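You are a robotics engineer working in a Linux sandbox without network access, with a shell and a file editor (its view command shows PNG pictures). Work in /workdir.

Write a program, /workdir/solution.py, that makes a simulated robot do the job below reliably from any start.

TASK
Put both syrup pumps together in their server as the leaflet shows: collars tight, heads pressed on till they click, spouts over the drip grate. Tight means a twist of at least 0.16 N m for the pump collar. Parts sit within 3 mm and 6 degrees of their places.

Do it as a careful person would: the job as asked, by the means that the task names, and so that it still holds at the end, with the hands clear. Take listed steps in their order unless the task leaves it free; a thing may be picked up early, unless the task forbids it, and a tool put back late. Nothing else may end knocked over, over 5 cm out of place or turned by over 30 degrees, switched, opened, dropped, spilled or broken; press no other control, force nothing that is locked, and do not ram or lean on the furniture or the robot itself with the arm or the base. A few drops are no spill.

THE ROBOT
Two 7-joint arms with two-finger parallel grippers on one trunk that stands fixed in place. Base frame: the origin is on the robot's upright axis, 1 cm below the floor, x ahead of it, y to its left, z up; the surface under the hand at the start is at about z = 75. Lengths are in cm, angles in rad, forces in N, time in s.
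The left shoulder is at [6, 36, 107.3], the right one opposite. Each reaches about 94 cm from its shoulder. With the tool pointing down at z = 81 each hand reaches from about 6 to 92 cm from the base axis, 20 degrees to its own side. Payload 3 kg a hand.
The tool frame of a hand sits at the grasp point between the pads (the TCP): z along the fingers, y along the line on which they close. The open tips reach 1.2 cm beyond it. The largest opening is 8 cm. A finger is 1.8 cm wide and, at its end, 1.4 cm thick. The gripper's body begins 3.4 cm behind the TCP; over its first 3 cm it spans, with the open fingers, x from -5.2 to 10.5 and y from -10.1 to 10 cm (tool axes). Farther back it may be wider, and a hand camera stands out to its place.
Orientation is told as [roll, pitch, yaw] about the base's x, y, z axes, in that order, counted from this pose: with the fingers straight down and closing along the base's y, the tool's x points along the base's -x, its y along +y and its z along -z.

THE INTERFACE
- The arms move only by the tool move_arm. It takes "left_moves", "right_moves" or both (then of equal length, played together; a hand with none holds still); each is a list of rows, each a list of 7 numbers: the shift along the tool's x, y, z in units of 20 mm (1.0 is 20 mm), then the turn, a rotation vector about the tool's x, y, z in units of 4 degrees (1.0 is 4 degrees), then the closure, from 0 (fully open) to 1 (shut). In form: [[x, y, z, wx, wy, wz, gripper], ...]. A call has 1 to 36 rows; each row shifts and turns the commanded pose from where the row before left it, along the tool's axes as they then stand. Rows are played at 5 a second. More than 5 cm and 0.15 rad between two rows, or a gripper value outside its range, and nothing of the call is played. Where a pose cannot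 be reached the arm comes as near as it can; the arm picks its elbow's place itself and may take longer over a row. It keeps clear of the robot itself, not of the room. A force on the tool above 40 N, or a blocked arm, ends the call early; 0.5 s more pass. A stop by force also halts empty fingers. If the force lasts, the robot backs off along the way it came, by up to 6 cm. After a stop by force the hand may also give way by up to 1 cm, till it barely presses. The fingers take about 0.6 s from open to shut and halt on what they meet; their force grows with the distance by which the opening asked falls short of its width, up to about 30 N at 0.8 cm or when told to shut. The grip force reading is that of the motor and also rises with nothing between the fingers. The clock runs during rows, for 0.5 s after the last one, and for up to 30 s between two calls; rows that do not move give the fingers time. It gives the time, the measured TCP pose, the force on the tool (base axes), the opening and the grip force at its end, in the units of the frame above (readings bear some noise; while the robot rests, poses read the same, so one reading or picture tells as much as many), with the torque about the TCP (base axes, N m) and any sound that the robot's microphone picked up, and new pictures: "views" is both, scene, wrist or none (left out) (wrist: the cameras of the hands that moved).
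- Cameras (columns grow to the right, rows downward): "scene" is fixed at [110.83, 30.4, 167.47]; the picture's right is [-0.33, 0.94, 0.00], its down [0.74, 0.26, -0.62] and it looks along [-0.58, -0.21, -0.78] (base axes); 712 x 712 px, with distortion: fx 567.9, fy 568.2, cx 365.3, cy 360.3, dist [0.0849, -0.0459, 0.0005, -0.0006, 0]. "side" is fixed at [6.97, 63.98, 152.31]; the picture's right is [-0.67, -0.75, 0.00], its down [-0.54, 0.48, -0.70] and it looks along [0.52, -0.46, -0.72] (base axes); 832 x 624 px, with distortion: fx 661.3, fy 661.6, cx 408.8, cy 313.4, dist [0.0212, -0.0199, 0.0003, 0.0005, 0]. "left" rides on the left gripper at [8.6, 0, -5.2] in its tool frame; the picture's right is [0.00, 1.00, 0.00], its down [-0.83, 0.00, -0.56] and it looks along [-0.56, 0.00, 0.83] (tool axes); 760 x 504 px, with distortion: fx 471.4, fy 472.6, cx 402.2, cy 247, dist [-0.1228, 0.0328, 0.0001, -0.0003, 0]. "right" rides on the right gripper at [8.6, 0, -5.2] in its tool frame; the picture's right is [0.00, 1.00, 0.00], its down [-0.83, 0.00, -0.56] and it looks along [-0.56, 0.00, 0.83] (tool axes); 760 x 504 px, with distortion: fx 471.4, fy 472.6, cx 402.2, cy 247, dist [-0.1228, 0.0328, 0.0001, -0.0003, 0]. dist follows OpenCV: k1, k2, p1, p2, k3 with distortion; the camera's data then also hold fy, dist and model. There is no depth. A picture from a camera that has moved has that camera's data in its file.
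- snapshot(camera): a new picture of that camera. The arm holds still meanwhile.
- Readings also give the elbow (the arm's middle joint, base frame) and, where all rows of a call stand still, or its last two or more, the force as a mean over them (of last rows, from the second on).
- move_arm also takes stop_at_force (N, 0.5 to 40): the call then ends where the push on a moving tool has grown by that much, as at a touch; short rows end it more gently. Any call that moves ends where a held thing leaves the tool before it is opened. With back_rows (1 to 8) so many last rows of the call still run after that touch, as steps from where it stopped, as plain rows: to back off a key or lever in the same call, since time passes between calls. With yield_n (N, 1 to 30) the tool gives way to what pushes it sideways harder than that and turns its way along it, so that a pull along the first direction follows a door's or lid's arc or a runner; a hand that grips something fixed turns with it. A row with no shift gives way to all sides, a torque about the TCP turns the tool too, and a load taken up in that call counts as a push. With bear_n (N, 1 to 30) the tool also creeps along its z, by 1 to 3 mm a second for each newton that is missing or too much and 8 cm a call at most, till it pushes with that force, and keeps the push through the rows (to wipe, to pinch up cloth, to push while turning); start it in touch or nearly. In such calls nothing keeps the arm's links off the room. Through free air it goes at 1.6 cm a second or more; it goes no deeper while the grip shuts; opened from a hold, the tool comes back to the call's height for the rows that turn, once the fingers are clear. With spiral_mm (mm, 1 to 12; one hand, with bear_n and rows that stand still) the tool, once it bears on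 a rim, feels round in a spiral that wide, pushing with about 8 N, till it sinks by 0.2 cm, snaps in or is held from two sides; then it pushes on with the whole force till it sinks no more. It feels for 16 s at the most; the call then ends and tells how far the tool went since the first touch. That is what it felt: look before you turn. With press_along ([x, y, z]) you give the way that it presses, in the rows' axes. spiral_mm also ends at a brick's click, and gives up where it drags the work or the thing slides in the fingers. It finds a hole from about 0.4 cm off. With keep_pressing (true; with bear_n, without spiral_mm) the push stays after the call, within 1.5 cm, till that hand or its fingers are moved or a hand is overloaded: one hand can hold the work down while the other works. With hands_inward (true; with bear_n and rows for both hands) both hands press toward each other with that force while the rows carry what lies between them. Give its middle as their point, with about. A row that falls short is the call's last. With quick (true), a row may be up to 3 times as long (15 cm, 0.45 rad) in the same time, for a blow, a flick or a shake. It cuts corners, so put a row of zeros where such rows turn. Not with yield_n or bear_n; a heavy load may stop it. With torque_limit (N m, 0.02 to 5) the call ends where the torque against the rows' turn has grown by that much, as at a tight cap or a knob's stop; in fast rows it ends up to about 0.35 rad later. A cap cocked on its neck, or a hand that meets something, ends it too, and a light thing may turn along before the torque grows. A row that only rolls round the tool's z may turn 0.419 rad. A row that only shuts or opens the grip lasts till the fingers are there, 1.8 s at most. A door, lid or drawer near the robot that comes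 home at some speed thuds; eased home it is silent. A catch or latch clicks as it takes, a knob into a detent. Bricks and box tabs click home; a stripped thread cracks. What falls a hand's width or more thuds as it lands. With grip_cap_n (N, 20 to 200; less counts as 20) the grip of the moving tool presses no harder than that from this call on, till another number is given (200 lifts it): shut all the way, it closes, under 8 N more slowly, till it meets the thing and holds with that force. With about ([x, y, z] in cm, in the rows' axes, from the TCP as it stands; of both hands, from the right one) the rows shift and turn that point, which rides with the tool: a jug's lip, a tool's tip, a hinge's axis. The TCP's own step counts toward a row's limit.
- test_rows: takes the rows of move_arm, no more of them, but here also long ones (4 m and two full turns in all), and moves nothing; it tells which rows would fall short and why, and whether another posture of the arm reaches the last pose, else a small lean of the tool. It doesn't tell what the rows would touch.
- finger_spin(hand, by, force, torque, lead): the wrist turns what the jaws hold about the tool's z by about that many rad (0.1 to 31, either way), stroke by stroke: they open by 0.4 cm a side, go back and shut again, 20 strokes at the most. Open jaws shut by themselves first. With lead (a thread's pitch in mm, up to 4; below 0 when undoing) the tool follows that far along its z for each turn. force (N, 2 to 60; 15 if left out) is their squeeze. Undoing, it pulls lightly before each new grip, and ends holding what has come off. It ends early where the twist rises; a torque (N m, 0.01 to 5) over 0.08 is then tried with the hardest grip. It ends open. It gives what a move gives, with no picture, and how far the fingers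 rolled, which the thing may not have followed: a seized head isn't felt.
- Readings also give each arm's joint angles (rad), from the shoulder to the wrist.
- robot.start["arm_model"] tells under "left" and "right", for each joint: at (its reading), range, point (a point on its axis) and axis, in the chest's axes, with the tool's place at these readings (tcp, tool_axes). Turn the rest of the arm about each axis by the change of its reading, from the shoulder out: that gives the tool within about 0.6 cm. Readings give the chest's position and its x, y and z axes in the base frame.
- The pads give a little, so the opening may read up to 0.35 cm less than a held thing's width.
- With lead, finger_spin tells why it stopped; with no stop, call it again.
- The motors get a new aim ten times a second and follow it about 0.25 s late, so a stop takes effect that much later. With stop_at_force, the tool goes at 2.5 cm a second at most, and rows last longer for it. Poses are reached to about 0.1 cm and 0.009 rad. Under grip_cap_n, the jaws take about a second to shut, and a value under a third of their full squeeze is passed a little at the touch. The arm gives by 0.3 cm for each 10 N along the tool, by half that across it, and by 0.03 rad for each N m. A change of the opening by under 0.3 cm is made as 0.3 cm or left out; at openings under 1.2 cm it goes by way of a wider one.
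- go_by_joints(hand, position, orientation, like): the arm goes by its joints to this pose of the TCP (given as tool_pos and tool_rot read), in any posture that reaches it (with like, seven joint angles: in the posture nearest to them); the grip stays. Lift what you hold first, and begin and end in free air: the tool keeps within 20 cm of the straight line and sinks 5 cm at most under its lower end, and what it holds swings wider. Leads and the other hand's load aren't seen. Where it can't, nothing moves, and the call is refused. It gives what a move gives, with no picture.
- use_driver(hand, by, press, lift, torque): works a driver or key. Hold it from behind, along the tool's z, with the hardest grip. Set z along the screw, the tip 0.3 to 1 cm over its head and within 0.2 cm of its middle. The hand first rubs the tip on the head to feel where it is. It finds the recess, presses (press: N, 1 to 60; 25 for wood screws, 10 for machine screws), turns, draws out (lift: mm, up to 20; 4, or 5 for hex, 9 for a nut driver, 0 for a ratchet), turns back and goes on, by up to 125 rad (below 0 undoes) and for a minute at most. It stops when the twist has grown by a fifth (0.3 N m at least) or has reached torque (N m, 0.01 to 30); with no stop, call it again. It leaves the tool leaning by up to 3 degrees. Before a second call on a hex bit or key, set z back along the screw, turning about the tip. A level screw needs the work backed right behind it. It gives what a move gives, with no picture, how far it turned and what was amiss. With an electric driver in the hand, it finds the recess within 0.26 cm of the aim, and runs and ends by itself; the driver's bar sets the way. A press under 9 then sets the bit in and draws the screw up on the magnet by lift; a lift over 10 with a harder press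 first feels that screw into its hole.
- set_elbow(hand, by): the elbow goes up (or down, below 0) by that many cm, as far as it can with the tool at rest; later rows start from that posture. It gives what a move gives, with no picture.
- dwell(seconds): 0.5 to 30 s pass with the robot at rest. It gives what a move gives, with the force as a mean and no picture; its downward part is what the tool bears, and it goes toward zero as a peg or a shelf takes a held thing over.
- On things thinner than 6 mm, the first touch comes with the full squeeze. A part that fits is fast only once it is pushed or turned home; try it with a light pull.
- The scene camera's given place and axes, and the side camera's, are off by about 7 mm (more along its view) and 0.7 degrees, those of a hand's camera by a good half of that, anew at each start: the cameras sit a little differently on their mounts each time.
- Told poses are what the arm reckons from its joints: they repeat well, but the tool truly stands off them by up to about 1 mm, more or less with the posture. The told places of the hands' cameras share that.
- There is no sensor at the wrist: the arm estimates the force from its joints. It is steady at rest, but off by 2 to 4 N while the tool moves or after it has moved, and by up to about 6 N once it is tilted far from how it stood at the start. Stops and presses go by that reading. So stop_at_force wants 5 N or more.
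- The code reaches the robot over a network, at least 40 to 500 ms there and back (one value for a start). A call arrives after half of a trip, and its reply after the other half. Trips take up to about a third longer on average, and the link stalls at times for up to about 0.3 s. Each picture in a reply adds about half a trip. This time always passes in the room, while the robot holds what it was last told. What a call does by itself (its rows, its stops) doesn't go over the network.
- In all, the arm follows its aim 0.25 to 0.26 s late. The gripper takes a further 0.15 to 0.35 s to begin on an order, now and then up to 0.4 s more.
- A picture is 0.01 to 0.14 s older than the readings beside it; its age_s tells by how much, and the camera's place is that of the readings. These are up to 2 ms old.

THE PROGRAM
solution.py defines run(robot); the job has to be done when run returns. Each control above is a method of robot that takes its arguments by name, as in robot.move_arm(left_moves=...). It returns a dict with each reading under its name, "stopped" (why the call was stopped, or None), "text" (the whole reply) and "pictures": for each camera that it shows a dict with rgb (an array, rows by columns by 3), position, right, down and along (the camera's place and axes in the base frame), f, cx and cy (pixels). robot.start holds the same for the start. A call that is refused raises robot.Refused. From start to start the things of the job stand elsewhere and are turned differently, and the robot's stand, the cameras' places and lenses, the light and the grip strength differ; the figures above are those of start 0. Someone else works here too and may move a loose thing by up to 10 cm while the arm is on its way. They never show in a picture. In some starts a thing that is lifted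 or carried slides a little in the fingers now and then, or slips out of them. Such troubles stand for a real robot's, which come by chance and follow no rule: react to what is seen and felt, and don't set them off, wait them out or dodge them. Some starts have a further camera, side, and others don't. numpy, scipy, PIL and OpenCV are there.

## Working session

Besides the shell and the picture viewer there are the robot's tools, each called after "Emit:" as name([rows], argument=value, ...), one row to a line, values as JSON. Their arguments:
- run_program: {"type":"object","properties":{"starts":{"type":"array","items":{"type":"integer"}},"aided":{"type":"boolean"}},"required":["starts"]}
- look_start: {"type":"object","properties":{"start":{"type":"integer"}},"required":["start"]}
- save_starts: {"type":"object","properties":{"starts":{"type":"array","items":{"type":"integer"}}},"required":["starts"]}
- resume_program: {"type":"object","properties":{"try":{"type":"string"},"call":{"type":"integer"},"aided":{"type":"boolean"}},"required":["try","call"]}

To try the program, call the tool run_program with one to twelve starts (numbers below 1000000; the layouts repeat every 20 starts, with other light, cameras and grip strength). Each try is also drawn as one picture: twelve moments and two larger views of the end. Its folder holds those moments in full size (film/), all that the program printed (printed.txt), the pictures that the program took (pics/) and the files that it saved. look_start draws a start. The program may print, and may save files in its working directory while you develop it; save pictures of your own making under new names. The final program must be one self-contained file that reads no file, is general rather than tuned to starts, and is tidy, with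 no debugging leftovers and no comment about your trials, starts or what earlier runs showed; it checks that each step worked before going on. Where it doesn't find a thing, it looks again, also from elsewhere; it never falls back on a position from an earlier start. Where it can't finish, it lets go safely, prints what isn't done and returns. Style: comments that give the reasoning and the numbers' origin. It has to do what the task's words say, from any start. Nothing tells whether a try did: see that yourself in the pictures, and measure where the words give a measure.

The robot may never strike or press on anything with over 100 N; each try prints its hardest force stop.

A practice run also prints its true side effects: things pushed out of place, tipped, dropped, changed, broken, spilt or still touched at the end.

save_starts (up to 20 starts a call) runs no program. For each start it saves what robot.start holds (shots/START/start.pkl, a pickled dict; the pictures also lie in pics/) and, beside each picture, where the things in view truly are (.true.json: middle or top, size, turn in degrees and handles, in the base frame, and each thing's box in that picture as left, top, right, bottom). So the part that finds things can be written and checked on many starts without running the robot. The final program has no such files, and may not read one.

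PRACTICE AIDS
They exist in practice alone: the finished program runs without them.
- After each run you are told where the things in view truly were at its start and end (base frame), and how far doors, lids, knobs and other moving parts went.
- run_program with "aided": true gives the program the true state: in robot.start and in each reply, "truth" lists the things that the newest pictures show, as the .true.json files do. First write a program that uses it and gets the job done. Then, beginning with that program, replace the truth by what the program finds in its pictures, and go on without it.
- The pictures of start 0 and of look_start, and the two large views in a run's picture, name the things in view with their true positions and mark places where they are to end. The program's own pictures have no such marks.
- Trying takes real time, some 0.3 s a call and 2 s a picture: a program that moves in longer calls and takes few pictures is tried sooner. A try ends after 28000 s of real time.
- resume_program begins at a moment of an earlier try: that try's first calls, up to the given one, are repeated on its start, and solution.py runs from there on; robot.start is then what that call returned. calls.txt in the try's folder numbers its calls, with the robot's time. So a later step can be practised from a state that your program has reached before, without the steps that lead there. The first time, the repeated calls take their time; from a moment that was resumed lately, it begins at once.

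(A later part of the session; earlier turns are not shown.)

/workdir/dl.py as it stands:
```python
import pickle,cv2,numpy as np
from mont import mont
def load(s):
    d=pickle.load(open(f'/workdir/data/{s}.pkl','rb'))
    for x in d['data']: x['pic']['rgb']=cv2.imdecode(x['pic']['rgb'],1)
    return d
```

```bash
cd /workdir && cat src/h_job.py; cat dev/debug.py; cat build.py
```

```text
# -------------------------------------------------------------------- the job

TRAY, GRATE_TOP = (0, RECESS_Y), RECESS_FLOOR + 1.8
# The grate lies in its seat, or else up on the tray's rim, 0.7 cm higher: all round, with one
# side or with one end.
GRATE_RESTS = ([UPRIGHT, shift(z=0.7)]
               + [shift(0, 0.35 * side, 0.35) @ turn(X * 0.125 * side) for side in (-1, 1)]
               + [shift(x, 0, 0.35) @ turn(Y * -0.035 * np.sign(x)) for x in np.arange(-7.5, 8)])
# Push fits take up to 25 N.
FIRM = 29
# With the hand straight over a collar the stem would meet the palm. At this lean, and with the
# pump's axis through this point of the fingertips, it passes 0.5 cm in front of the palm.
COLLAR_LEAN, COLLAR_GRIP = 0.7, (-0.5, 0, FINGER_TIP)
# The collar's thread, and a height at which the pads cover it from its first turn to its last.
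PITCH, COLLAR_GRIP_HEIGHT = 0.3, 12.4
STROKE_STEP = np.pi / 24  # a row may turn by 0.15 rad at the most
# The 0.16 N m that the task asks for, and 0.15 N m for the scatter of the torque reading.
TIGHT = 0.31


def lengthwise_push(x):
    """End points, way and height of the push on a grate that lies this far along from its seat.
    The way slopes as the grate does, and so begins above the drying board's pegs."""
    end = X * np.sign(x)
    return [9.65 * end, 9.65 * end - Y / 2], -(abs(x) + 1.8) * (end + 0.07 * Z), TRAY_RIM + 0.3


class Job(Handling):
    """The steps of the leaflet. Each can be begun again after a failure."""

    def fitted(self, place, *kinds):
        return [part for part in self.scene.all(*kinds or PARTS) if part.fitted == place]

    def frame(self, place):
        """The frame on the table under a place in the server. A barrel has 1.5 mm of play in its
        well, so once it is in, it gives the pump's axis."""
        frame = self.scene.server.pose @ shift(*place)
        for barrel in self.fitted(place, "barrel"):
            frame[:2, 3] = barrel.position[:2]
        return frame

    def targets(self, kind, place):
        """The poses in which the part may be let go."""
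        pose = raised(self.frame(place), PARTS[kind].release)
        if kind != "grate":
            return spun(pose, kind)
        # No finger fits between grate and server, so the grate is laid in with one end still
        # out over the tray's rim, sloping by the rim's 0.7 cm over the 13 cm that are inside.
        # That has to be an end from which a hand can then push it home.
        ends = [end for end in (-1, 1)
                if self.best_path(self.sweeps(*lengthwise_push(7.2 * end)), *self.loose())]
        return np.vstack([spun(pose @ shift(7.2 * end) @ turn(Y * -0.054 * end), kind)
                          for end in ends or (-1, 1)])

    def measure_server(self, views, place):
        # One picture from close by shows too little of the server to tell its turn.
        freedom = ON_THE_TABLE if len(views) > 1 else SIDEWAYS
        if self.scene.refine(self.scene.server, views, freedom) < SEEN:
            self.doubt(self.scene.server)
        for barrel in self.fitted(place, "barrel"):
            self.scene.fit([barrel], views, 0.4, freedom)
            for part in self.fitted(place):
                part.pose[:2, 3] = barrel.position[:2]

    def line_up(self, arm, place, targets):
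        """Brings the held part over its place; returns the tool's pose for letting it go.

        Part and place are measured in the same picture, so the camera's errors drop out.
        """
        kind = arm.load.kind
        height = PARTS[kind].hover - PARTS[kind].release
        in_frame = inverse(self.frame(place)) @ self.carry(arm, targets, height + 1.5)
        for _ in range(4):
            view = self.look(arm)
            if kind != "grate":  # which hides the tray
                self.measure_server([view], place)
            self.measure_load(arm, view)
            target = self.frame(place) @ in_frame
            off = inverse(raised(target, height)) @ view.tool @ arm.load.pose
            goal = target @ inverse(arm.load.pose)
            arm.move(raised(goal, height), 0.5)
            if norm(off[:3, 3]) < 0.3 and norm(rotation_vector(off)) < 0.04:
                return goal
        raise Failed(f"the {kind} can't be lined up")

    def insert(self, kind, place):
        """Fetches a part, lowers it into its place and lets go."""
        for arm in self.arms:
            arm.heard = ""
        targets = self.targets(kind, place)
        arm = self.fetch(kind, targets)
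        goal = self.line_up(arm, place, targets)
        if kind == "barrel":  # only its last centimetre is a close fit
            arm.feel(raised(goal, 1.5), 0.5)
        arm.feel(goal)
        # Plunger and head are push fits. What a push doesn't bring down stands on a rim.
        force = FIRM if kind in ("plunger", "head") else 10
        for options in ({}, {"spiral_mm": 4}) if kind not in ("grate", "ball") else ():
            if arm.pose[2, 3] - goal[2, 3] > 0.4:
                arm.bear_down(force, **options)
        if arm.pose[2, 3] - goal[2, 3] > PARTS[kind].short:
            raise Failed(f"the {kind} did not go in")
        seats = spun(raised(self.frame(place), PARTS[kind].seat), kind)
        pose = arm.pose @ arm.load.pose
        if kind != "grate":
            pose = seats[angle_between(pose, seats).argmin()]
        self.scene.things.append(Thing(kind, pose, fitted=place))
        arm.let_go()

    def best_path(self, paths, *ignored):
        """The arm and the path of poses that leave its shut hand the most room, or None."""
        space = self.space(*ignored)
        scores = np.array([
            (self.rate(arm, paths.reshape(-1, 4, 4), 0, space).reshape(paths.shape[:2])
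             - lean_of(paths) - 0.1 * angle_between(arm.aim, paths[:, 0])[:, None]).min(1)
            - 0.5 * (arm in self.parked) for arm in self.arms])
        arm, index = np.unravel_index(scores.argmax(), scores.shape)
        return (self.arms[arm], paths[index]) if np.isfinite(scores.max()) else None

    def approach(self, part, paths, height=5):
        """Brings shut fingers to this height over the start of the best of the paths."""
        plan = self.with_room(partial(self.best_path, np.array(paths), part))
        if not plan:
            raise Failed(f"no hand has room at the {part.kind}")
        arm, path = plan
        self.travel(arm, raised(path[0], height))
        arm.set_opening(0)
        return arm, path

    def press(self, part):
        """Presses on the part's top with shut fingers; returns how high it is over its seat."""
        top = self.frame(part.fitted)[:3, 3] + Z * (PARTS[part.kind].seat + part.bounds[1, 2])
        arm, (pose,) = self.approach(part, [[tool_pose(top + Z * tip_depth(lean), yaw, lean)]
                                                 for lean in (0, 0.6, -0.6) for yaw in YAWS])
        self.measure_server([self.look(arm)], part.fitted)
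        pose[:2, 3] = self.frame(part.fitted)[:2, 3]
        arm.move(raised(pose, 4))
        if arm.feel(raised(pose, -1)) > 0.2:
            arm.bear_down(FIRM)
        return arm.pose[2, 3] - pose[2, 3]

    def miss(self, part):
        part.fitted = None
        self.doubt(part)

    def inspect(self, part, distance, freedom):
        """Measures a fitted part from two sides; returns its pose in the frame of its seat."""
        views = self.look_around(self.arms, part, distance, 2)
        self.measure_server(views, part.fitted)
        if self.scene.fit([part], views, 1.0, freedom, self.scene.server.pose[:3, :3]) < SEEN:
            self.miss(part)
        return inverse(raised(self.frame(part.fitted), PARTS[part.kind].seat)) @ part.pose

    def sweeps(self, points, way, height):
        """The paths that move the fingertips, at this height, along the way up to one of the
        points. All is in the tray's frame."""
        ends = np.vstack([pushing(point + Z * height, way, GRATE_TOP + 0.3 - height)
                          for point in points])
        steps = [shift(*way * left) for left in spaced(-1, 0, 2 / norm(way))]
        return self.frame(TRAY) @ steps @ ends[:, None]

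    def sweep(self, grate, points, way, height):
        arm, path = self.approach(grate, self.sweeps(points, way, height))
        self.look(arm)
        if arm.feel(raised(path[0], GRATE_TOP + 0.9 - height), 0.5) > 0.5 or arm.feel(path[0]) > 1:
            raise Failed("the hand met something on its way to the grate")
        arm.feel(path[-1], force=10)
        arm.move(shift(*self.frame(TRAY)[:3, :3] @ (Z - unit(way)) / 2) @ arm.pose)

    def locate_grate(self, grate):
        """Returns whether it lies in its seat. A free fit can't tell its many parallel edges
        apart, so each way in which it can rest is tried on the pictures."""
        views = self.look_around(self.arms, grate, 28, 2)
        self.measure_server(views, TRAY)
        fits = []
        for rest in GRATE_RESTS:
            grate.pose = raised(self.frame(TRAY), RECESS_FLOOR) @ rest
            fits.append((self.scene.fit([grate], views, 0.4), rest is UPRIGHT, grate.pose))
        print("   rests", np.array([fit[0] for fit in fits]))
        support, seated, grate.pose = max(fits, key=lambda fit: fit[0])
        if support < SEEN:
            self.miss(grate)
        return seated

    def finish_grate(self, grate):
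        """Pushes the grate off the tray's rim until it drops into its seat. Each push ends 0.35 cm
        past the seat, which the play in the tray and the give of the fingers take up."""
        for _ in range(4):
            x = (inverse(self.frame(TRAY)) @ grate.pose)[0, 3]
            if abs(x) > 0.25:
                self.sweep(grate, *lengthwise_push(x))
            else:
                # No finger fits behind it, so it is drawn forward by its top, then pushed back.
                along = np.outer((0, -3, 3, -6, 6), X)
                self.sweep(grate, along - 2 * Y, -1.5 * Y, GRATE_TOP - 0.2)
                self.sweep(grate, along - 2.45 * Y, 2.5 * Y, TRAY_RIM + 0.3)
            grate.pose = raised(self.frame(TRAY), RECESS_FLOOR)
            if self.locate_grate(grate):
                return
        raise Failed("the grate does not lie flat in its tray")

    def finish_barrel(self, barrel):
        if abs(self.inspect(barrel, 28, (0.3, 0.3, 0.3, 0, 0, 0.05))[2, 3]) > 0.35:
            raise Failed("the barrel does not sit in its well")

    def look_into_bore(self, part):
        """Seen from straight above, the bore ends in a black hole in a black seat. The ball has to
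        cover the hole and the spring the seat, and both are about as light as the bore's wall."""
        frame = self.frame(part.fitted)
        eye = frame[:3, 3] + Z * (NECK_TOP + 20)
        arm, _ = self.approach(part, [[looking(eye, 0, yaw, lean)]
                                      for lean in (0.3, 0.6, 0.85) for yaw in YAWS], 0)
        view = self.look(arm)
        self.measure_server([view], part.fitted)
        radii = np.array([0.2 if part.kind == "ball" else 1.15, 1.5])
        rings = apply(self.frame(part.fitted), radii[:, None, None] * circle(24) + Z * BORE_BOTTOM)
        covered, wall = view.colours(view.pixels(rings))[..., 0].mean(1)
        print("   bore", part.kind, round(covered - wall, 2), view.colours(view.pixels(apply(self.frame(part.fitted), np.array([.2,1.05,1.15,1.25,1.5])[:, None, None] * circle(24) + Z * BORE_BOTTOM)))[..., 0].mean(1))
        if covered < wall - 0.7:
            self.miss(part)

    def finish_plunger(self, part):
        """Only a pump with all its parts in order ends at the right height."""
        height = self.press(part)
        if abs(height) > 0.45:
            raise Failed(f"the {part.kind} ends {height:+.1f} cm from its seat")

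    def finish_head(self, head):
        if "snap" not in "".join(arm.heard for arm in self.arms):
            self.finish_plunger(head)
        # At 2.5 degrees the middle of the spout is 2 of the 3 mm allowed out of place.
        if abs(heading(self.inspect(head, 28, (0.3, 0.3, 0.3, 0, 0, 0.1)))) > np.radians(2.5):
            self.turn_spout(head)
            raise Failed("the spout was not over the grate")

    def turn_spout(self, head):
        seats, pump = self.targets("head", head.fitted), self.fitted(head.fitted)
        if plan := self.plan([head], seats, *pump):
            _, arm, grip = plan
            self.travel(arm, raised(grip, 5))
            arm.set_opening(PARTS["head"].width + SPARE_OPENING)
            if arm.feel(grip, 0.5) < 0.5:
                arm.set_opening(0, grip_cap_n=200)
                arm.play(straight(arm.aim, seats[0] @ inverse(head.pose) @ grip, 0.2, 0.03))
                head.pose = seats[0]
                arm.let_go()

    def collar_pose(self, place, yaw, sunk=0.0):
        point = self.frame(place)[:3, 3] + Z * (COLLAR_GRIP_HEIGHT - sunk)
        return tool_pose(point, yaw, COLLAR_LEAN) @ inverse(shift(*COLLAR_GRIP))

    def plan_stroke(self, place, opening, *ignored):
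        """The arm, and its longest clockwise run of yaws round the pump, or None."""
        space, runs = self.space(*self.fitted(place), *ignored), []
        poses = np.array([self.collar_pose(place, yaw) for yaw in np.arange(48) * STROKE_STEP])
        for arm in self.arms:
            scores = self.rate(arm, poses, opening, space)
            by_twist = sorted(zip(arm.chain.polar(poses)[:, 5], scores), reverse=True)
            for least in (2.6, 2.0, 0):
                for free, run in itertools.groupby(by_twist, lambda entry: entry[1] >= least):
                    yaws = np.array(list(run))[:, 0]
                    if free and len(yaws) > 3:
                        runs.append((min(len(yaws) - 1, 16) * (1 + least / 3), arm, yaws))
        if not runs:
            return None
        _, arm, yaws = max(runs, key=lambda run: run[0] - (run[1] in self.parked))
        spare = max(len(yaws) - 17, 0) // 2
        return arm, yaws[spare:len(yaws) - spare]

    def reach_round_collar(self, arm, place, yaw):
        self.travel(arm, raised(self.collar_pose(place, yaw), 8))
        arm.set_opening(PARTS["collar"].width + SPARE_OPENING)
        self.measure_server([self.look(arm)], place)
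        arm.move(raised(self.collar_pose(place, yaw), 7))
        if arm.feel(self.collar_pose(place, yaw), 0.5) > 0.5:
            raise Failed("the hand met something on its way to the collar")

    def turn_collar(self, arm, place, yaws):
        """One stroke and the way back. Returns the twist at its end, as the torque that goes when
        the fingers open; the reading itself is off by up to 0.4 N m."""
        arm.move(self.collar_pose(place, yaws[0]))
        arm.set_opening(0, grip_cap_n=24)
        if not arm.spans(PARTS["collar"].width):
            raise Failed("the fingers did not close on the collar")
        if trouble := arm.play([self.collar_pose(place, yaw, (yaws[0] - yaw) / (2 * np.pi) * PITCH)
                                for yaw in yaws[1:]]):
            raise Failed(trouble)
        axis = self.frame(place)[:3, 3]
        held = arm.twist_about(axis)
        arm.let_go()
        twist = held - arm.twist_about(axis)
        if trouble := arm.play([self.collar_pose(place, yaw) for yaw in yaws[::-1]]):
            raise Failed(trouble)
        return twist

    def finish_collar(self, collar):
        """Screws the collar down stroke by stroke. A light grip is a clutch that spares the
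        thread: the pads slip at 0.7 N m at the most."""
        place, opening = collar.fitted, PARTS["collar"].width + SPARE_OPENING
        to_go = self.inspect(collar, 22, UP_AND_DOWN)[2, 3] / PITCH * 2 * np.pi
        plan = self.with_room(partial(self.plan_stroke, place, opening))
        if not plan:
            raise Failed("no hand has room to turn the collar")
        arm, yaws = plan
        posture, twists = np.full(7, np.inf), []
        # The twist at which the pads slip varies round the collar, so the last, short strokes
        # differ in length. Two of them have to be firm.
        for short in itertools.cycle(range(3, 7)):
            if sum(twist > TIGHT for twist in twists[-5:]) >= 2:
                break
            if to_go < -4 * np.pi:
                raise Failed("the collar does not come tight")
            if abs(arm.reading("joint angles") - posture).max() > 0.4:  # the elbow drifts
                self.reach_round_collar(arm, place, yaws[0])
                posture = arm.reading("joint angles")
            stroke = yaws[:1 + max(int(to_go / STROKE_STEP), short)]
            twists.append(self.turn_collar(arm, place, stroke))
            to_go -= stroke[0] - stroke[-1]
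        print("   strokes", len(yaws), round(to_go / 6.28, 2), np.array(twists))
        if abs(self.inspect(collar, 22, UP_AND_DOWN)[2, 3]) > 0.2:
            raise Failed("the collar is not down on its seat")

    def complete(self, kind, place):
        """Fits one part and checks it, beginning again where something goes wrong."""
        finish = {"grate": self.finish_grate, "barrel": self.finish_barrel,
                  "ball": self.look_into_bore, "spring": self.look_into_bore,
                  "plunger": self.finish_plunger, "collar": self.finish_collar,
                  "head": self.finish_head}[kind]
        for attempt in range(10):
            try:
                if attempt:
                    self.recover()
                if not self.fitted(place, kind):
                    self.insert(kind, place)
                return finish(*self.fitted(place, kind))
            except Failed as failure:
                print(f"{kind}: {failure}")
        raise Failed(f"the {kind} could not be fitted")

    def stand_clear(self, arm):
        if arm.load and not arm.has_lost_load:
            self.put_down(arm)
        arm.let_go()
        self.park(arm)


def run(robot):
    job = Job(robot)
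    steps = [("grate", TRAY)] + [(kind, well) for kind in list(PARTS)[1:] for well in WELLS]
    try:
        job.find_everything()
        while steps:
            job.complete(*steps[0])
            steps.pop(0)
        job.complete("head", WELLS[0])  # looks at it again, since the hand has worked beside it
        print("Both pumps are put together.")
    except Failed as failure:
        left = ", ".join(kind for kind, _ in steps) or "the last check of the heads"
        print(f"Stopped: {failure}. Not done: {left}.")
    for arm in sorted(job.arms, key=lambda arm: not arm.load):
        try:
            job.stand_clear(arm)
        except Failed as failure:
            print(f"The {arm.hand} hand is not clear: {failure}.")


# ---- debugging wrappers (never part of the final file)
import pickle,time,traceback
np.set_printoptions(precision=2,suppress=True,linewidth=200)
DBG=dict(truth=[],n=0,calls=0,job=None)
def _kind(t): return {'syrup server':'server','drip grate':'grate','valve ball':'ball','drying board':'board','wrapped waffle':'waffle','applesauce cup':'cup'}.get(t['name'],t['name'].replace('pump ',''))
def _true(th):
    c=[t for t in DBG['truth'] if _kind(t)==th.kind]
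    if not c: return None,None
    m=th.middle if th.kind!='ball' else th.position+Z*.8
    t=min(c,key=lambda t:norm(m-t['centre'])); return m-t['centre'],t
def _e(th,axes=np.eye(3)):
    e,t=_true(th)
    if t is None: return '-'
    per=RESTS[th.kind][0][1]; a=np.degrees(wrap(heading(th.pose)-np.radians(t['yaw']),per)) if per else 0
    return f"{e@axes} a{a:.1f} t{t['tilt']}/{np.degrees(np.arccos(min(1,th.pose[2,2]))):.0f}"
def log(*a): open('log.txt','a').write(f"[{DBG['calls']} p{DBG['n']-1}] "+' '.join(map(str,a))+'\n')
_print=print
def print(*a):
    log('!',*a)
    if not str(a[0]).startswith('   '): _print(f"[{DBG['calls']} p{DBG['n']-1}]",*a)
def wrap_(cls,name):
    def deco(f):
        old=getattr(cls,name); setattr(cls,name,lambda self,*a,**k:f(old,self,*a,**k))
    return deco
@wrap_(Arm,'picture')
def _(old,self):
    r=self.robot.snapshot(camera=self.hand); DBG['truth']=r.get('truth') or []; p=r['pictures'][self.hand]; j=DBG['job']; DBG['calls']+=1
    if j:
        q=dict(p); q['rgb']=cv2.imencode('.png',p['rgb'])[1]; sc=j.scene
        pickle.dump(dict(pic=q,truth=DBG['truth'],hand=self.hand,tool=self.pose,gap=self.gap,load=self.load and (self.load.kind,self.load.pose),cam=(self.camera.mount,self.camera.error,self.camera.table_colour),table=sc.table,corner=sc.corner,things=[(t.kind,t.pose,None,t.fitted) for t in sc.things],extra=getattr(sc,'extra',None)),open(f"p{DBG['n']:03d}.pkl",'wb'))
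    DBG['n']+=1
    return p
@wrap_(Arm,'command')
def _(old,self,control,aim,**k):
    DBG['calls']+=1; h0=self.heard; t='EXC'
    try:
        t=old(self,control,aim,**k); return t
    finally:
        o={a:b for a,b in k.items() if a in('stop_at_force','bear_n','torque_limit','grip_cap_n')}
        if t or o or self.heard!=h0: log('  .',self.hand[0],'J' if 'like' in k else '',*[f'{a[:4]}{b}' for a,b in o.items()],'z',round(self.pose[2,3]-DBG['job'].scene.table,2),'off',(self.pose-aim)[:3,3],'F',self.reading('force'),'gap',self.gap,self.heard[len(h0):],(t or '')[:150] if 'was asked' not in (t or '') and 'amount asked' not in (t or '') or DBG.get('full') else 'STOP'+t[14:17]+'/'+str(len(k[self.hand+'_moves'])),self.reading('joint angles') if t and 'short' in t else '')
@wrap_(Handling,'pick')
def _(old,self,part,arm,pose):
    log('pick',part.kind,arm.hand,part.position,'lean',lean_of(pose).round(1),'lies'*int(part.lies)); old(self,part,arm,pose); log('picked',part.kind,_e(part,arm.pose[:3,:3]),arm.reading('grip_force'))
@wrap_(Handling,'measure_load')
def _(old,self,arm,view):
    A=view.tool[:3,:3]; e0=_e(view.in_hand[-1],A); u=old(self,arm,view); log('load',arm.load.kind,u and round(u,2),e0,'->',_e(view.in_hand[-1],A)); return u
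@wrap_(Job,'measure_server')
def _(old,self,views,place):
    old(self,views,place); A=views[-1].tool[:3,:3]; log('server',_e(self.scene.server,A),*[_e(b,A) for b in self.fitted(place,'barrel')],round(self.scene.support([self.scene.server],views),2))
@wrap_(Job,'inspect')
def _(old,self,part,*a):
    r=old(self,part,*a); e,t=_true(part); log('inspect',part.kind,r[:3,3],rotation_vector(r),_e(part,self.scene.server.pose[:3,:3]),t and np.array(t['foot_top_z'])-self.scene.table); return r
@wrap_(Job,'press')
def _(old,self,part,*a):
    r=old(self,part,*a); log('press',part.kind,round(r,2)); return r
@wrap_(Job,'finish_grate')
def _(old,self,part):
    try: old(self,part)
    finally: e,t=_true(part); log('grate',_e(part,self.scene.server.pose[:3,:3]),t and np.array(t['foot_top_z'])-self.scene.table)
@wrap_(Handling,'put_down')
def _(old,self,arm,*a): log('put_down',arm.load.kind); old(self,arm,*a)
@wrap_(Job,'complete')
def _(old,self,kind,place):
    sc=self.scene; log('=====',kind,place,self.arms[0].readings['clock'])
    pickle.dump(dict(table=sc.table,corner=sc.corner,things=[(t.kind,t.pose,None,t.fitted) for t in sc.things],cams=[(a.camera.error,a.camera.table_colour,a.opening,a in self.parked) for a in self.arms],step=(kind,place)),open(f"state{DBG['calls']}.pkl",'wb'))
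    if DBG.get('skip') and DBG['skip']!=(kind,place): return
    DBG['skip']=None
    if kind==UNTIL: raise Failed('until')
    old(self,kind,place)
@wrap_(Bench,'find_everything')
def _(old,self):
    DBG['job']=self
    if RESUME:
        r=pickle.loads(RESUME); sc=self.scene; sc.table,sc.corner,sc.doubt=r['table'],r['corner'],.04; sc.things=[Thing(*t) for t in r['things']]; DBG['skip']=r['step']
        for a,(e,c,o,p) in zip(self.arms,r['cams']):
            a.camera.error,a.camera.table_colour,a.opening=e,c,o
            if p: self.parked.add(a)
    else: old(self)
    log('table',self.scene.table)
import glob,sys
# build.py final | build.py [until=kind] [resume=statefile] [extra=file]
s=''.join(open(f).read() for f in sorted(glob.glob('/workdir/src/*.py')))
if 'final' not in sys.argv:
    o=dict(a.split('=') for a in sys.argv[1:])
    s+=f"\nUNTIL={o.get('until')!r}\nRESUME={open(o['resume'],'rb').read() if 'resume' in o else None!r}\n"+open('/workdir/dev/debug.py').read()+(open(o['extra']).read() if 'extra' in o else '')
open('/workdir/solution.py','w').write(s); compile(s,'s','exec')
```

```bash
cd /workdir && cat t42.py; cat lib.py | head -80; ls runs | sed 's/_.*//' | uniq -c | tr '\n' ' '; df -h . | tail -1
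```

```text
import re,glob,sys
for f in sorted(glob.glob(f'runs/{sys.argv[1]}*/log.txt')):
    L=open(f).read().split('\n')
    for i,l in enumerate(L):
        if 'no longer' in l:
            a=[x for x in L[:i] if '] pick ' in x][-1]; c=[x for x in L[:i] if '] picked ' in x][-1]; b=[x for x in L[i:] if '] pick ' in x][:1]
            print(f[9:-8],re.sub(' +',' ',a.split('] ',1)[1][5:]+c.split()[0]+' '+c.split()[-1]+'N |'+L[i-1][:100]+' -> '+(b[0].split('] ',1)[1][5:] if b else '')))
import glob
exec(''.join(open(f).read() for f in sorted(glob.glob('/workdir/src/*.py'))))
from dl import *
np.set_printoptions(precision=2,suppress=True,linewidth=200)
NAMES='TABLE WHITE BLACK STEEL MIRROR HOLE SHADE RED LABEL BLUE COIL PAPER FOOD ROBOT'.split()
def kind_of(t):
    if 'leaflet' in t['name']: return 'leaflet'
    return {'syrup server':'server','drip grate':'grate','valve ball':'ball','drying board':'board','syrup pump leaflet':'leaflet','wrapped waffle':'waffle','applesauce cup':'cup'}.get(t['name'],t['name'].replace('pump ',''))
def from_truth(t):
    k=kind_of(t)
    if k not in SHAPES: return None
    P=shift(t['centre'][0],t['centre'][1],t['foot_top_z'][0])@turn(Z*np.radians(t['yaw']))
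    if k=='head': P=P@shift(y=4.2,z=.1)
    if k=='ball': P=shift(*t['centre'])@shift(z=-.8)
    x=Thing(k,P); x.t=t; x.lying=k!='ball' and t['tilt']>30
    return x
def views_of(d):
    cams={}; V=[]
    for x in d['data']:
        if x['hand'] not in cams: cams[x['hand']]=Camera(x['pic'],x['tool'])
        v=View(x['pic'],cams[x['hand']],x['gap']); v.x=x; v.hand=x['hand']; v.tag=x['tag']; V.append(v)
    return cams,V
def truth_of(V):
    seen={}
    for v in V:
        for t in v.x['truth']: seen[t['name'],tuple(np.round(t['centre']))]=t
    return [x for x in map(from_truth,seen.values()) if x]
def err(th,T):
    c=[t for t in T if t.kind==th.kind]
    if not c: return np.full(3,99.),99,None
    f=lambda t:(apply(th.pose,Z*th.bounds[1,2]/2)[0]-t.t['centre']) if t.lying else th.position-t.position
    t=min(c,key=lambda t:norm(f(t))); per=RESTS[th.kind][0][1]
    a=np.degrees(wrap(np.arctan2(th.pose[1,0],th.pose[0,0])-np.radians(t.t['yaw']),per)) if per and not t.lying else 0
    if t.lying!=(th.pose[2,2]<.7): a=90
    return f(t),a,t
def draw(v,things,world=None,crop=None,size=None):
    k=3; im=cv2.resize(v.rgb[...,::-1].copy(),None,fx=k,fy=k,interpolation=cv2.INTER_CUBIC)
    for t in things:
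        if not v.may_show(t): continue
        o=Outline(t,v,world or things,.3)
        if not len(o.points): continue
        w=o.match(np.zeros(len(o.points)),.04)[1]
        for p,x in zip(o.pixels,w): cv2.circle(im,tuple(np.rint((p+.5)*k-.5).astype(int).tolist()),2 if crop is not None else 4,(0,255,0) if x>.3 else (0,0,255),-1)
    if crop is not None:
        c=(v.pixels(crop.middle)[0]+.5)*k; r=int(max(crop.radius*1.25,2)*470/norm(crop.middle-v.eye)*k)
        im=cv2.resize(cv2.getRectSubPix(im,(2*r,2*r),tuple(c.tolist())),(size,size),interpolation=cv2.INTER_AREA)
    return im
def restore(s):
    d=load(s); cams,V=views_of(d); r=pickle.load(open(f'/workdir/data/sv{s}.pkl','rb')); sc=Scene(); sc.doubt=.04; sc.table=r['table']; sc.corner=r['border']; sc.things=[Thing(*t) for t in r['things']]
    for h,c in cams.items(): c.error,c.table_colour=r['cams'][h]
    return d,cams,V,sc
def topdown(sc,V,T=(),k=3):
    G=lattice(np.arange(120,5,-1/k),np.arange(80,-90,-1/k),[sc.table])[:,:,0]; A=[]
    for v in V:
        p=v.pixels(G); a=sample(v.rgb,p).astype(np.float32); a[~v.shows(p)]=np.nan; A.append(a)
    import warnings; warnings.simplefilter('ignore')
    im=np.nan_to_num(np.nanmedian(A,0))[...,::-1].astype(np.uint8).copy()
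    im[abs(sc.inside_border(G))<.2]=(0,255,255); f=lambda p:(int((80-p[1])*k),int((120-p[0])*k))
    for t in sc.things:
        P=apply(t.pose,lattice(*t.bounds.T).reshape(-1,3)); cv2.polylines(im,[cv2.convexHull(np.array([f(p) for p in P]))],True,(0,255,0))
    for t in T: cv2.circle(im,f(t.position),2,(255,0,255),-1)
    return im
def rdir(r): return glob.glob(f'/workdir/runs/{r}*')[0] if '_' not in r else '/workdir/runs/'+r.replace('_','_start')
def shot(r,n,*more):
    """scene as known when picture n (the last one given) was taken, and the views"""
    V=[]
    for k in (n,*more):
        x=pickle.load(open(f'{rdir(r)}/p{k:03d}.pkl','rb')); x['pic']['rgb']=cv2.imdecode(x['pic']['rgb'],1)
        c=Camera(x['pic'],x['tool']); c.mount,c.error,c.table_colour=x['cam']; v=View(x['pic'],c,x['gap'],x['load'] and Thing(*x['load'])); v.x=x; V.append(v)
    sc=Scene(); sc.table,sc.corner,sc.doubt=x['table'],x['corner'],.04; sc.things=[Thing(*t) for t in x['things']]
    return sc,V
def show(r,ns,cols=3,scale=.25,edges=True,out='v/a.png'):
    ims=[]
    for n in ns:
        sc,(v,)=shot(*(n if isinstance(n,tuple) else (r,n))); th=[t for t in sc.things if t.kind not in('floor','leaflet')]+v.in_hand[1:]
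        im=draw(v,th if edges else [],sc.things); cv2.putText(im,str(n),(20,90),0,3,(0,255,255),6); ims.append(im)
    mont(ims,out,cols,scale)
def survey_of(r,ns=range(2,16)):
    sc,V=shot(r,*ns); cams={}
    for v in V: v.camera=cams.setdefault(v.x['hand'],v.camera); v.hand=v.x['hand']
      1 002       1 003       1 004       1 005       1 006       1 007       1 008       1 009       2 010       9 011       1 012       8 013       1 014       1 015       1 016       1 017       1 018       1 019       4 020       1 021       4 022       1 023       1 024      10 025       1 026       1 027       1 028       1 029       1 030      12 031       1 032       1 033       1 034       8 035 /dev/vda        252G  7.6G   74G  10% /
```

```bash
cd /workdir && for r in 011 013 020 022 025 031 035; do echo == $r; python3 t42.py $r | cut -c1-230; done
```

```text
== 011
== 013
== 020
start4 spring left [61.32 1.5 74.53] lean 0.6 [254 42.7N |[255 p68] . l z 13.59 off [ 0.01 -0.06 -6.3 ] F [ 1.5 -1.6 1.4] gap 0.0 EXC -> spring left [61.29 1.28 74.53] lean 0.6 
== 022
== 025
start0 spring left [ 37.34 -16.96 74.89] lean 0.0 [276 30.0N |[277 p55] . l z 14.78 off [ 0.04 0.03 -5.12] F [0.6 2. 0.4] gap 0.0 EXC -> spring left [ 35.01 -21.59 76.01] lean 0.8 lies
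start8 collar right [30.46 27.02 73.08] lean 0.0 [361 33.9N |[362 p70] . r z 11.45 off [ 0.01 -0.03 -12.15] F [-0.3 1.3 -1. ] gap 0.0 EXC -> collar right [48.27 17.36 73.08] lean 0.0 
start8 collar right [38.55 28.81 73.08] lean 0.0 [516 34.1N |[517 p89] . r z 12.09 off [ 0.04 -0.08 -11.51] F [-0.1 0.8 -1.2] gap 0.56 EXC -> collar right [37.88 31.03 73.08] lean 0.0 
== 031
start34 collar left [42.36 51.74 73.18] lean 0.2 [499 42.4N |[500 p85] . l z 12.25 off [ 0. -0. -11.5] F [ 1.5 -1.1 1.2] gap 1.46 EXC -> collar left [44.15 50.97 73.18] lean 0.2 
start35 head left [44.55 50.19 73. ] lean 0.2 [650 30.2N |[652 p93] . l J z 25.99 off [ 1.98 20.72 1.05] F [-1.4 -0.1 1.3] gap 0.0 thud EXC -> head left [58.26 21.29 73. ] lean 0.0 
== 035
start42 grate right [ 50. -32. 73.71] lean 0.2 [81 45.0N |[82 p20] . r z 17.71 off [-0.11 0.03 -0.05] F [ 0. -1.6 1. ] gap 0.0 thud EXC -> grate right [ 50.07 -31.91 73.71] lean 0.2 
start42 spring left [ 35.05 -16.3 74.83] lean 0.4 lies[353 45.2N |[367 p77] . l J z 39.95 off [ -9.73 -14.75 0.4 ] F [-0.7 -1. 0.7] gap 0.0 thud, thud EXC -> spring left [29.79 -5.12 74.83] lean 0.8 lies
start42 collar left [72.18 45.61 73.71] lean 0.0 [552 45.3N |[553 p114] . l z 14.25 off [ 0. 0.04 -9.35] F [-1.3 -0.8 -2.5] gap 0.0 EXC -> collar left [69.07 49.13 73.71] lean 0.0 
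start44 spring left [61.27 1.57 73.21] lean 0.6 [386 39.8N |[387 p71] . l z 15.09 off [-0.02 0.06 -5.1 ] F [ 1.9 1.1 -0.7] gap 0.0 EXC -> spring right [57.19 2.15 74.32] lean 0.4 lies
start44 spring right [57.19 2.15 74.32] lean 0.4 lies[413 40.0N |[414 p76] . r z 11.85 off [-0. -0. -5.8] F [-0.7 -1. 2.8] gap 0.34 EXC -> collar left [49.15 34.49 73.21] lean 0.2 
start44 collar left [64.02 42.25 73.21] lean 0.0 [674 39.8N |[675 p119] . l z 18.99 off [-0.1 0.02 -4.61] F [1.1 1.8 0.1] gap 1.34 thud EXC -> collar left [45.97 -3.92 73.21] lean 0.0 
start44 collar right [ 46.55 -12.95 75.51] lean 0.8 lies[828 39.7N |[829 p136] . r z 14.6 off [ 0.02 -0.02 -11.7 ] F [-1.6 0.3 -1.2] gap 3.43 EXC -> 
start56 plunger right [ 53.13 -16.22 73.02] lean 0.2 [339 30.1N |[340 p65] . r z 17.17 off [ -0.04 0.01 -12.79] F [-1. 1.5 -1.7] gap 0.0 EXC -> plunger left [ 50.62 -16.57 74.45] lean 0.9 lies
start56 head left [56.06 32.31 73.02] lean 0.2 [669 29.9N |[670 p99] . l z 21.06 off [-0.04 0.08 -4.9 ] F [-0.4 0.5 -0.4] gap 0.0 thud EXC -> 
start57 barrel left [66.67 20.2 74.02] lean 0.0 [101 27.0N |[103 p24] . l J z 27.31 off [1.54 2.87 0.11] F [-1. -2.4 -0.9] gap 1.6 EXC -> 
start58 collar right [51.76 21.87 74.03] lean 0.0 [609 36.9N |[610 p98] . r z 12.2 off [ 0. -0. -11.4] F [-1. -0.9 0.4] gap 0.0 EXC -> collar right [53.08 22.09 74.03] lean 0.0 
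start58 collar right [53.08 22.09 74.03] lean 0.0 [633 37.1N |[634 p103] . r z 11.46 off [ 0.04 -0.01 -12.14] F [-1.1 1.3 0.8] gap 2.58 EXC -> collar right [53.34 24.09 74.03] lean 0.0 
start59 plunger left [63.78 -4.24 72.95] lean 0.2 [305 42.3N |[306 p61] . l z 15.72 off [ -0.01 0.07 -14.24] F [-0.1 0.7 -0.5] gap 0.0 EXC -> plunger left [64.06 -4.48 72.95] lean 0.2 
start59 plunger left [64.06 -4.48 72.95] lean 0.2 [329 41.9N |[330 p66] . l z 23.33 off [-0.02 0.09 -6.63] F [0.9 1.5 0.2] gap 0.0 EXC -> 
```

```bash
cd /workdir && cp -r src src_bak3 && cat ed.py t11.py t22.py dev/x8.py | cut -c1-260; sed -n 80,120p lib.py | cut -c1-250; cat t10.py | cut -c1-260; cat par.sh
```

```text
import glob
def _f(n): return glob.glob(f'/workdir/src/{n}_*.py')[0]
def sub(n,a,b,count=1):
    p=_f(n); s=open(p).read(); assert s.count(a)>=1,('missing',a[:70]); assert count==0 or s.count(a)==count,('many',a[:70]); open(p,'w').write(s.replace(a,b))
def between(n,a,z,b):
    """replace from the start of a up to (not including) z"""
    p=_f(n); s=open(p).read(); i=s.index(a); j=s.index(z,i+1) if z else len(s); open(p,'w').write(s[:i]+b+s[j:])
from t10 import *
def why(job,poses,opening,space,hang,arms=(0,1)):
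    for arm in [job.arms[k] for k in arms]:
        above=poses.copy(); above[:,2,3]=job.ceiling+hang+5; q,sl=arm.chain.solve(poses); ab=arm.chain.solve(above)[1]
        h=space.clearance(apply(poses,hand_skin(.9)),.6); f=space.clearance(arm.chain.forearm(q),.6); t=space.clearance(apply(poses,skin(fingers(opening),.45)),.1)
        c=lambda a,lo:''.join('x' if v<lo else str(min(9,int(v*10))) for v in a)
        print(arm.hand,'\n slack',c(sl,.0),'\n above',c(ab,.0),'\n hand ',c(h,0),'\n fore ',c(f,0),'\n tips ',c(t,0))
def setup(s):
    d,cams,V,sc=restore(s); job=Job(Fake(d)); job.scene=sc; return job,sc
if __name__=='__main__':
    job,sc=setup(2); p=sc.all('grate')[0]; print(p.position,sc.server.position,heading(sc.server.pose)); P=job.pick_poses(p); why(job,P,6.9,job.space(p),1.6)
    for a in job.arms: print(np.isfinite(job.rate_places(a,'grate',job.holds_for(p,P),job.targets('grate',TRAY),job.space(p))).sum(1))
    job,sc=setup(13); sc.things=[t for t in sc.things if t.kind not in PARTS or t.kind=='head']+[Thing('plunger',raised(job.frame(WELLS[0]),9.75))]
    for p in sc.all('head'): print(p.position); why(job,job.pick_poses(p),4.7,job.space(p),1.8)
    job,sc=setup(11); sc.things=[t for t in sc.things if t.kind not in PARTS]+[Thing(k,raised(job.frame(w),PARTS[k].seat),fitted=w) for w in WELLS for k in('barrel','plunger')]
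    for w in WELLS: print(job.frame(w)[:2,3]); why(job,np.array([job.collar_pose(w,y) for y in np.arange(0,6.2,.13)]),5.9,job.space(*job.fitted(w)),1.2,[0])
from t11 import *
# dropped collars and springs at random places near where they were taken
for s in map(int,sys.argv[1:]):
    rng=np.random.default_rng(s); done=set()
    def drop(self,part,arm,pose):
        pick(self,part,arm,pose); n=(part.kind,len([p for p in self.scene.all(part.kind) if p.fitted]))
        if part.kind in('collar','spring') and n not in done:
            done.add(n); sp=self.space()
            for _ in range(999):
                p=part.position+np.r_[rng.normal(0,4,2),0]; p[2]=self.scene.ground(p); R=RESTS[part.kind]; t=Thing(part.kind,shift(*p)@turn(Z*rng.uniform(0,6.3))@R[-1 if n[1] else 1][0]); B=apply(t.pose,skin(t.solids,.5))
                if sp.height(B).max()<=p[2]+.05 and self.scene.inside_border(B).min()>0: break
            self.scene.things.append(t); arm.load=None; LOG.append('DROP'); raise Failed('drop')
    Handling.pick=drop; Handling.check_way_up=lambda *a:0
    lib.print=lambda *a,**k:print(*a) if 'Stopped' in a[0] else 0
    dry(s)
def run(robot):
    global SERVER_FACES
    job=Job(robot); job.find_everything(); F=SERVER_FACES
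    for k in (1,0,2,3):
        SERVER_FACES=[F[k]]; w=job.loose('head')
        try:
            plan=job.with_room(partial(job.plan_slide,w),w)
            if not plan: print('no plan',k); continue
            print('plan',k,plan[0].hand,lean_of(plan[1]),plan[2]); job.slide_server(*plan); p=job.scene.server.pose; job.recover()
            print(job.slid,(inverse(p)@job.scene.server.pose)[:3,3],np.degrees(heading(inverse(p)@job.scene.server.pose)),_e(job.scene.server))
        except Failed as f: print(f); job.recover()
    for v in V: v.camera=cams.setdefault(v.x['hand'],v.camera); v.hand=v.x['hand']
    return cams,V
def cerr(cams): return ' '.join(f"{h[0]}{c.error[:3,3]}{np.degrees(rotation_vector(c.error))}" for h,c in cams.items())
def first(r):
    """scene after the survey of a run, with the survey's views"""
    sc,V=shot(r,*range(2,16),16); V=V[:-1]; st=pickle.load(open(sorted(glob.glob(rdir(r)+'/state*.pkl'),key=lambda f:(len(f),f))[0],'rb')); sc.things=[Thing(*t) for t in st['things']]
    for v in V: v.camera.error,v.camera.table_colour=st['cams'][v.x['hand']=='right'][:2]
    return sc,V
# dry planning on the 20 layouts with an ideal robot
from lib import *
import lib,sys,time
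class Fake:
    class Refused(Exception): pass
    def __init__(s,d): s.start=d['start']; s.d=d; s.n=0
    def snapshot(s,camera): return {'pictures':{camera:[x['pic'] for x in s.d['data'] if x['hand']==camera][0]}}
    move_arm=go_by_joints=dwell=None
def command(self,control,aim,**k):
    self.robot.n+=1; R=self.readings; h=self.hand; self.aim=aim
    R[h+'_tool_pos']=aim[:3,3]; R[h+'_tool_rot']=Rotation.from_matrix((aim@FINGERS_DOWN)[:3,:3]).as_euler('xyz')
    R[h+'_finger_gap']=self.opening or getattr(self,'w',0); q,sl=self.chain.solve(aim[None]); R[h+'_joint angles']=q[0]; R[h+'_ft_torque']=[0,0,.5*(self.opening==0)]
    if sl[0]<0: print('   UNREACHABLE',aim[:3,3])
Arm.command=command; Arm.spans=lambda s,k:True
class V0:
    def __init__(s,a): s.tool=a.pose; s.eye=(a.pose@CAMERA)[:3,3]
Arm.view=lambda s:V0(s); Scene.vanished=lambda s,v:[]; Scene.fit=lambda *a,**k:1; Handling.measure_load=lambda *a:1
p0=Handling.pick; LOG=[]
def pick(s,part,arm,pose): arm.w=PARTS[part.kind].width; LOG.append(f'{part.kind[:3]}{arm.hand[0].upper()}{lean_of(pose):.1f}'); p0(s,part,arm,pose)
Handling.pick=pick; Handling.check_way_up=lambda *a:0
_p=print
lib.print=lambda *a,**k:None if str(a[0]).startswith('   ') else _p(*a,**k)
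r0=Job.press; Job.press=lambda s,*a:r0(s,*a)*0
s0=Job.plan_stroke
def ps(s,*a): r=s0(s,*a); LOG.append(f'[{r[0].hand[0]}{len(r[1])}]'); return r
Job.plan_stroke=ps
Job.look_into_bore=lambda s,p:s.approach(p,[[looking(s.frame(p.fitted)[:3,3]+Z*33.35,0,y,l)] for l in (.3,.6,.85) for y in YAWS],0)
l0=Job.locate_grate
def lg(s,g): l0(s,g); s.k=getattr(s,'k',0)+1; return s.k>1
Job.locate_grate=lg
Handling.seek=lambda s,t:0; sl0=Handling.slide_server
def sl(s,a,st,w): LOG.append(f'SLIDE{w[:2].round()}'); sl0(s,a,st,w)
Handling.slide_server=sl
def dry(s,change=None):
    d,cams,V,sc=restore(s); t0=time.time(); LOG.clear()
    if change: change(sc)
    def fe(self): self.survey(); self.scene=sc
    Bench.find_everything=fe; r=Fake(d); run(r); print(s,' '.join(LOG),r.n,'calls',round(time.time()-t0),'s',flush=True)
if __name__=='__main__':
    for s in map(int,sys.argv[1:]): dry(s)
#!/bin/bash
export OMP_NUM_THREADS=1 OPENBLAS_NUM_THREADS=1
python3 $1 0 1 2 3 4 5 6 7 8 9 > /tmp/a.txt 2>&1 &
python3 $1 10 11 12 13 14 15 16 17 18 19 > /tmp/b.txt 2>&1; wait; cat /tmp/a.txt /tmp/b.txt
```

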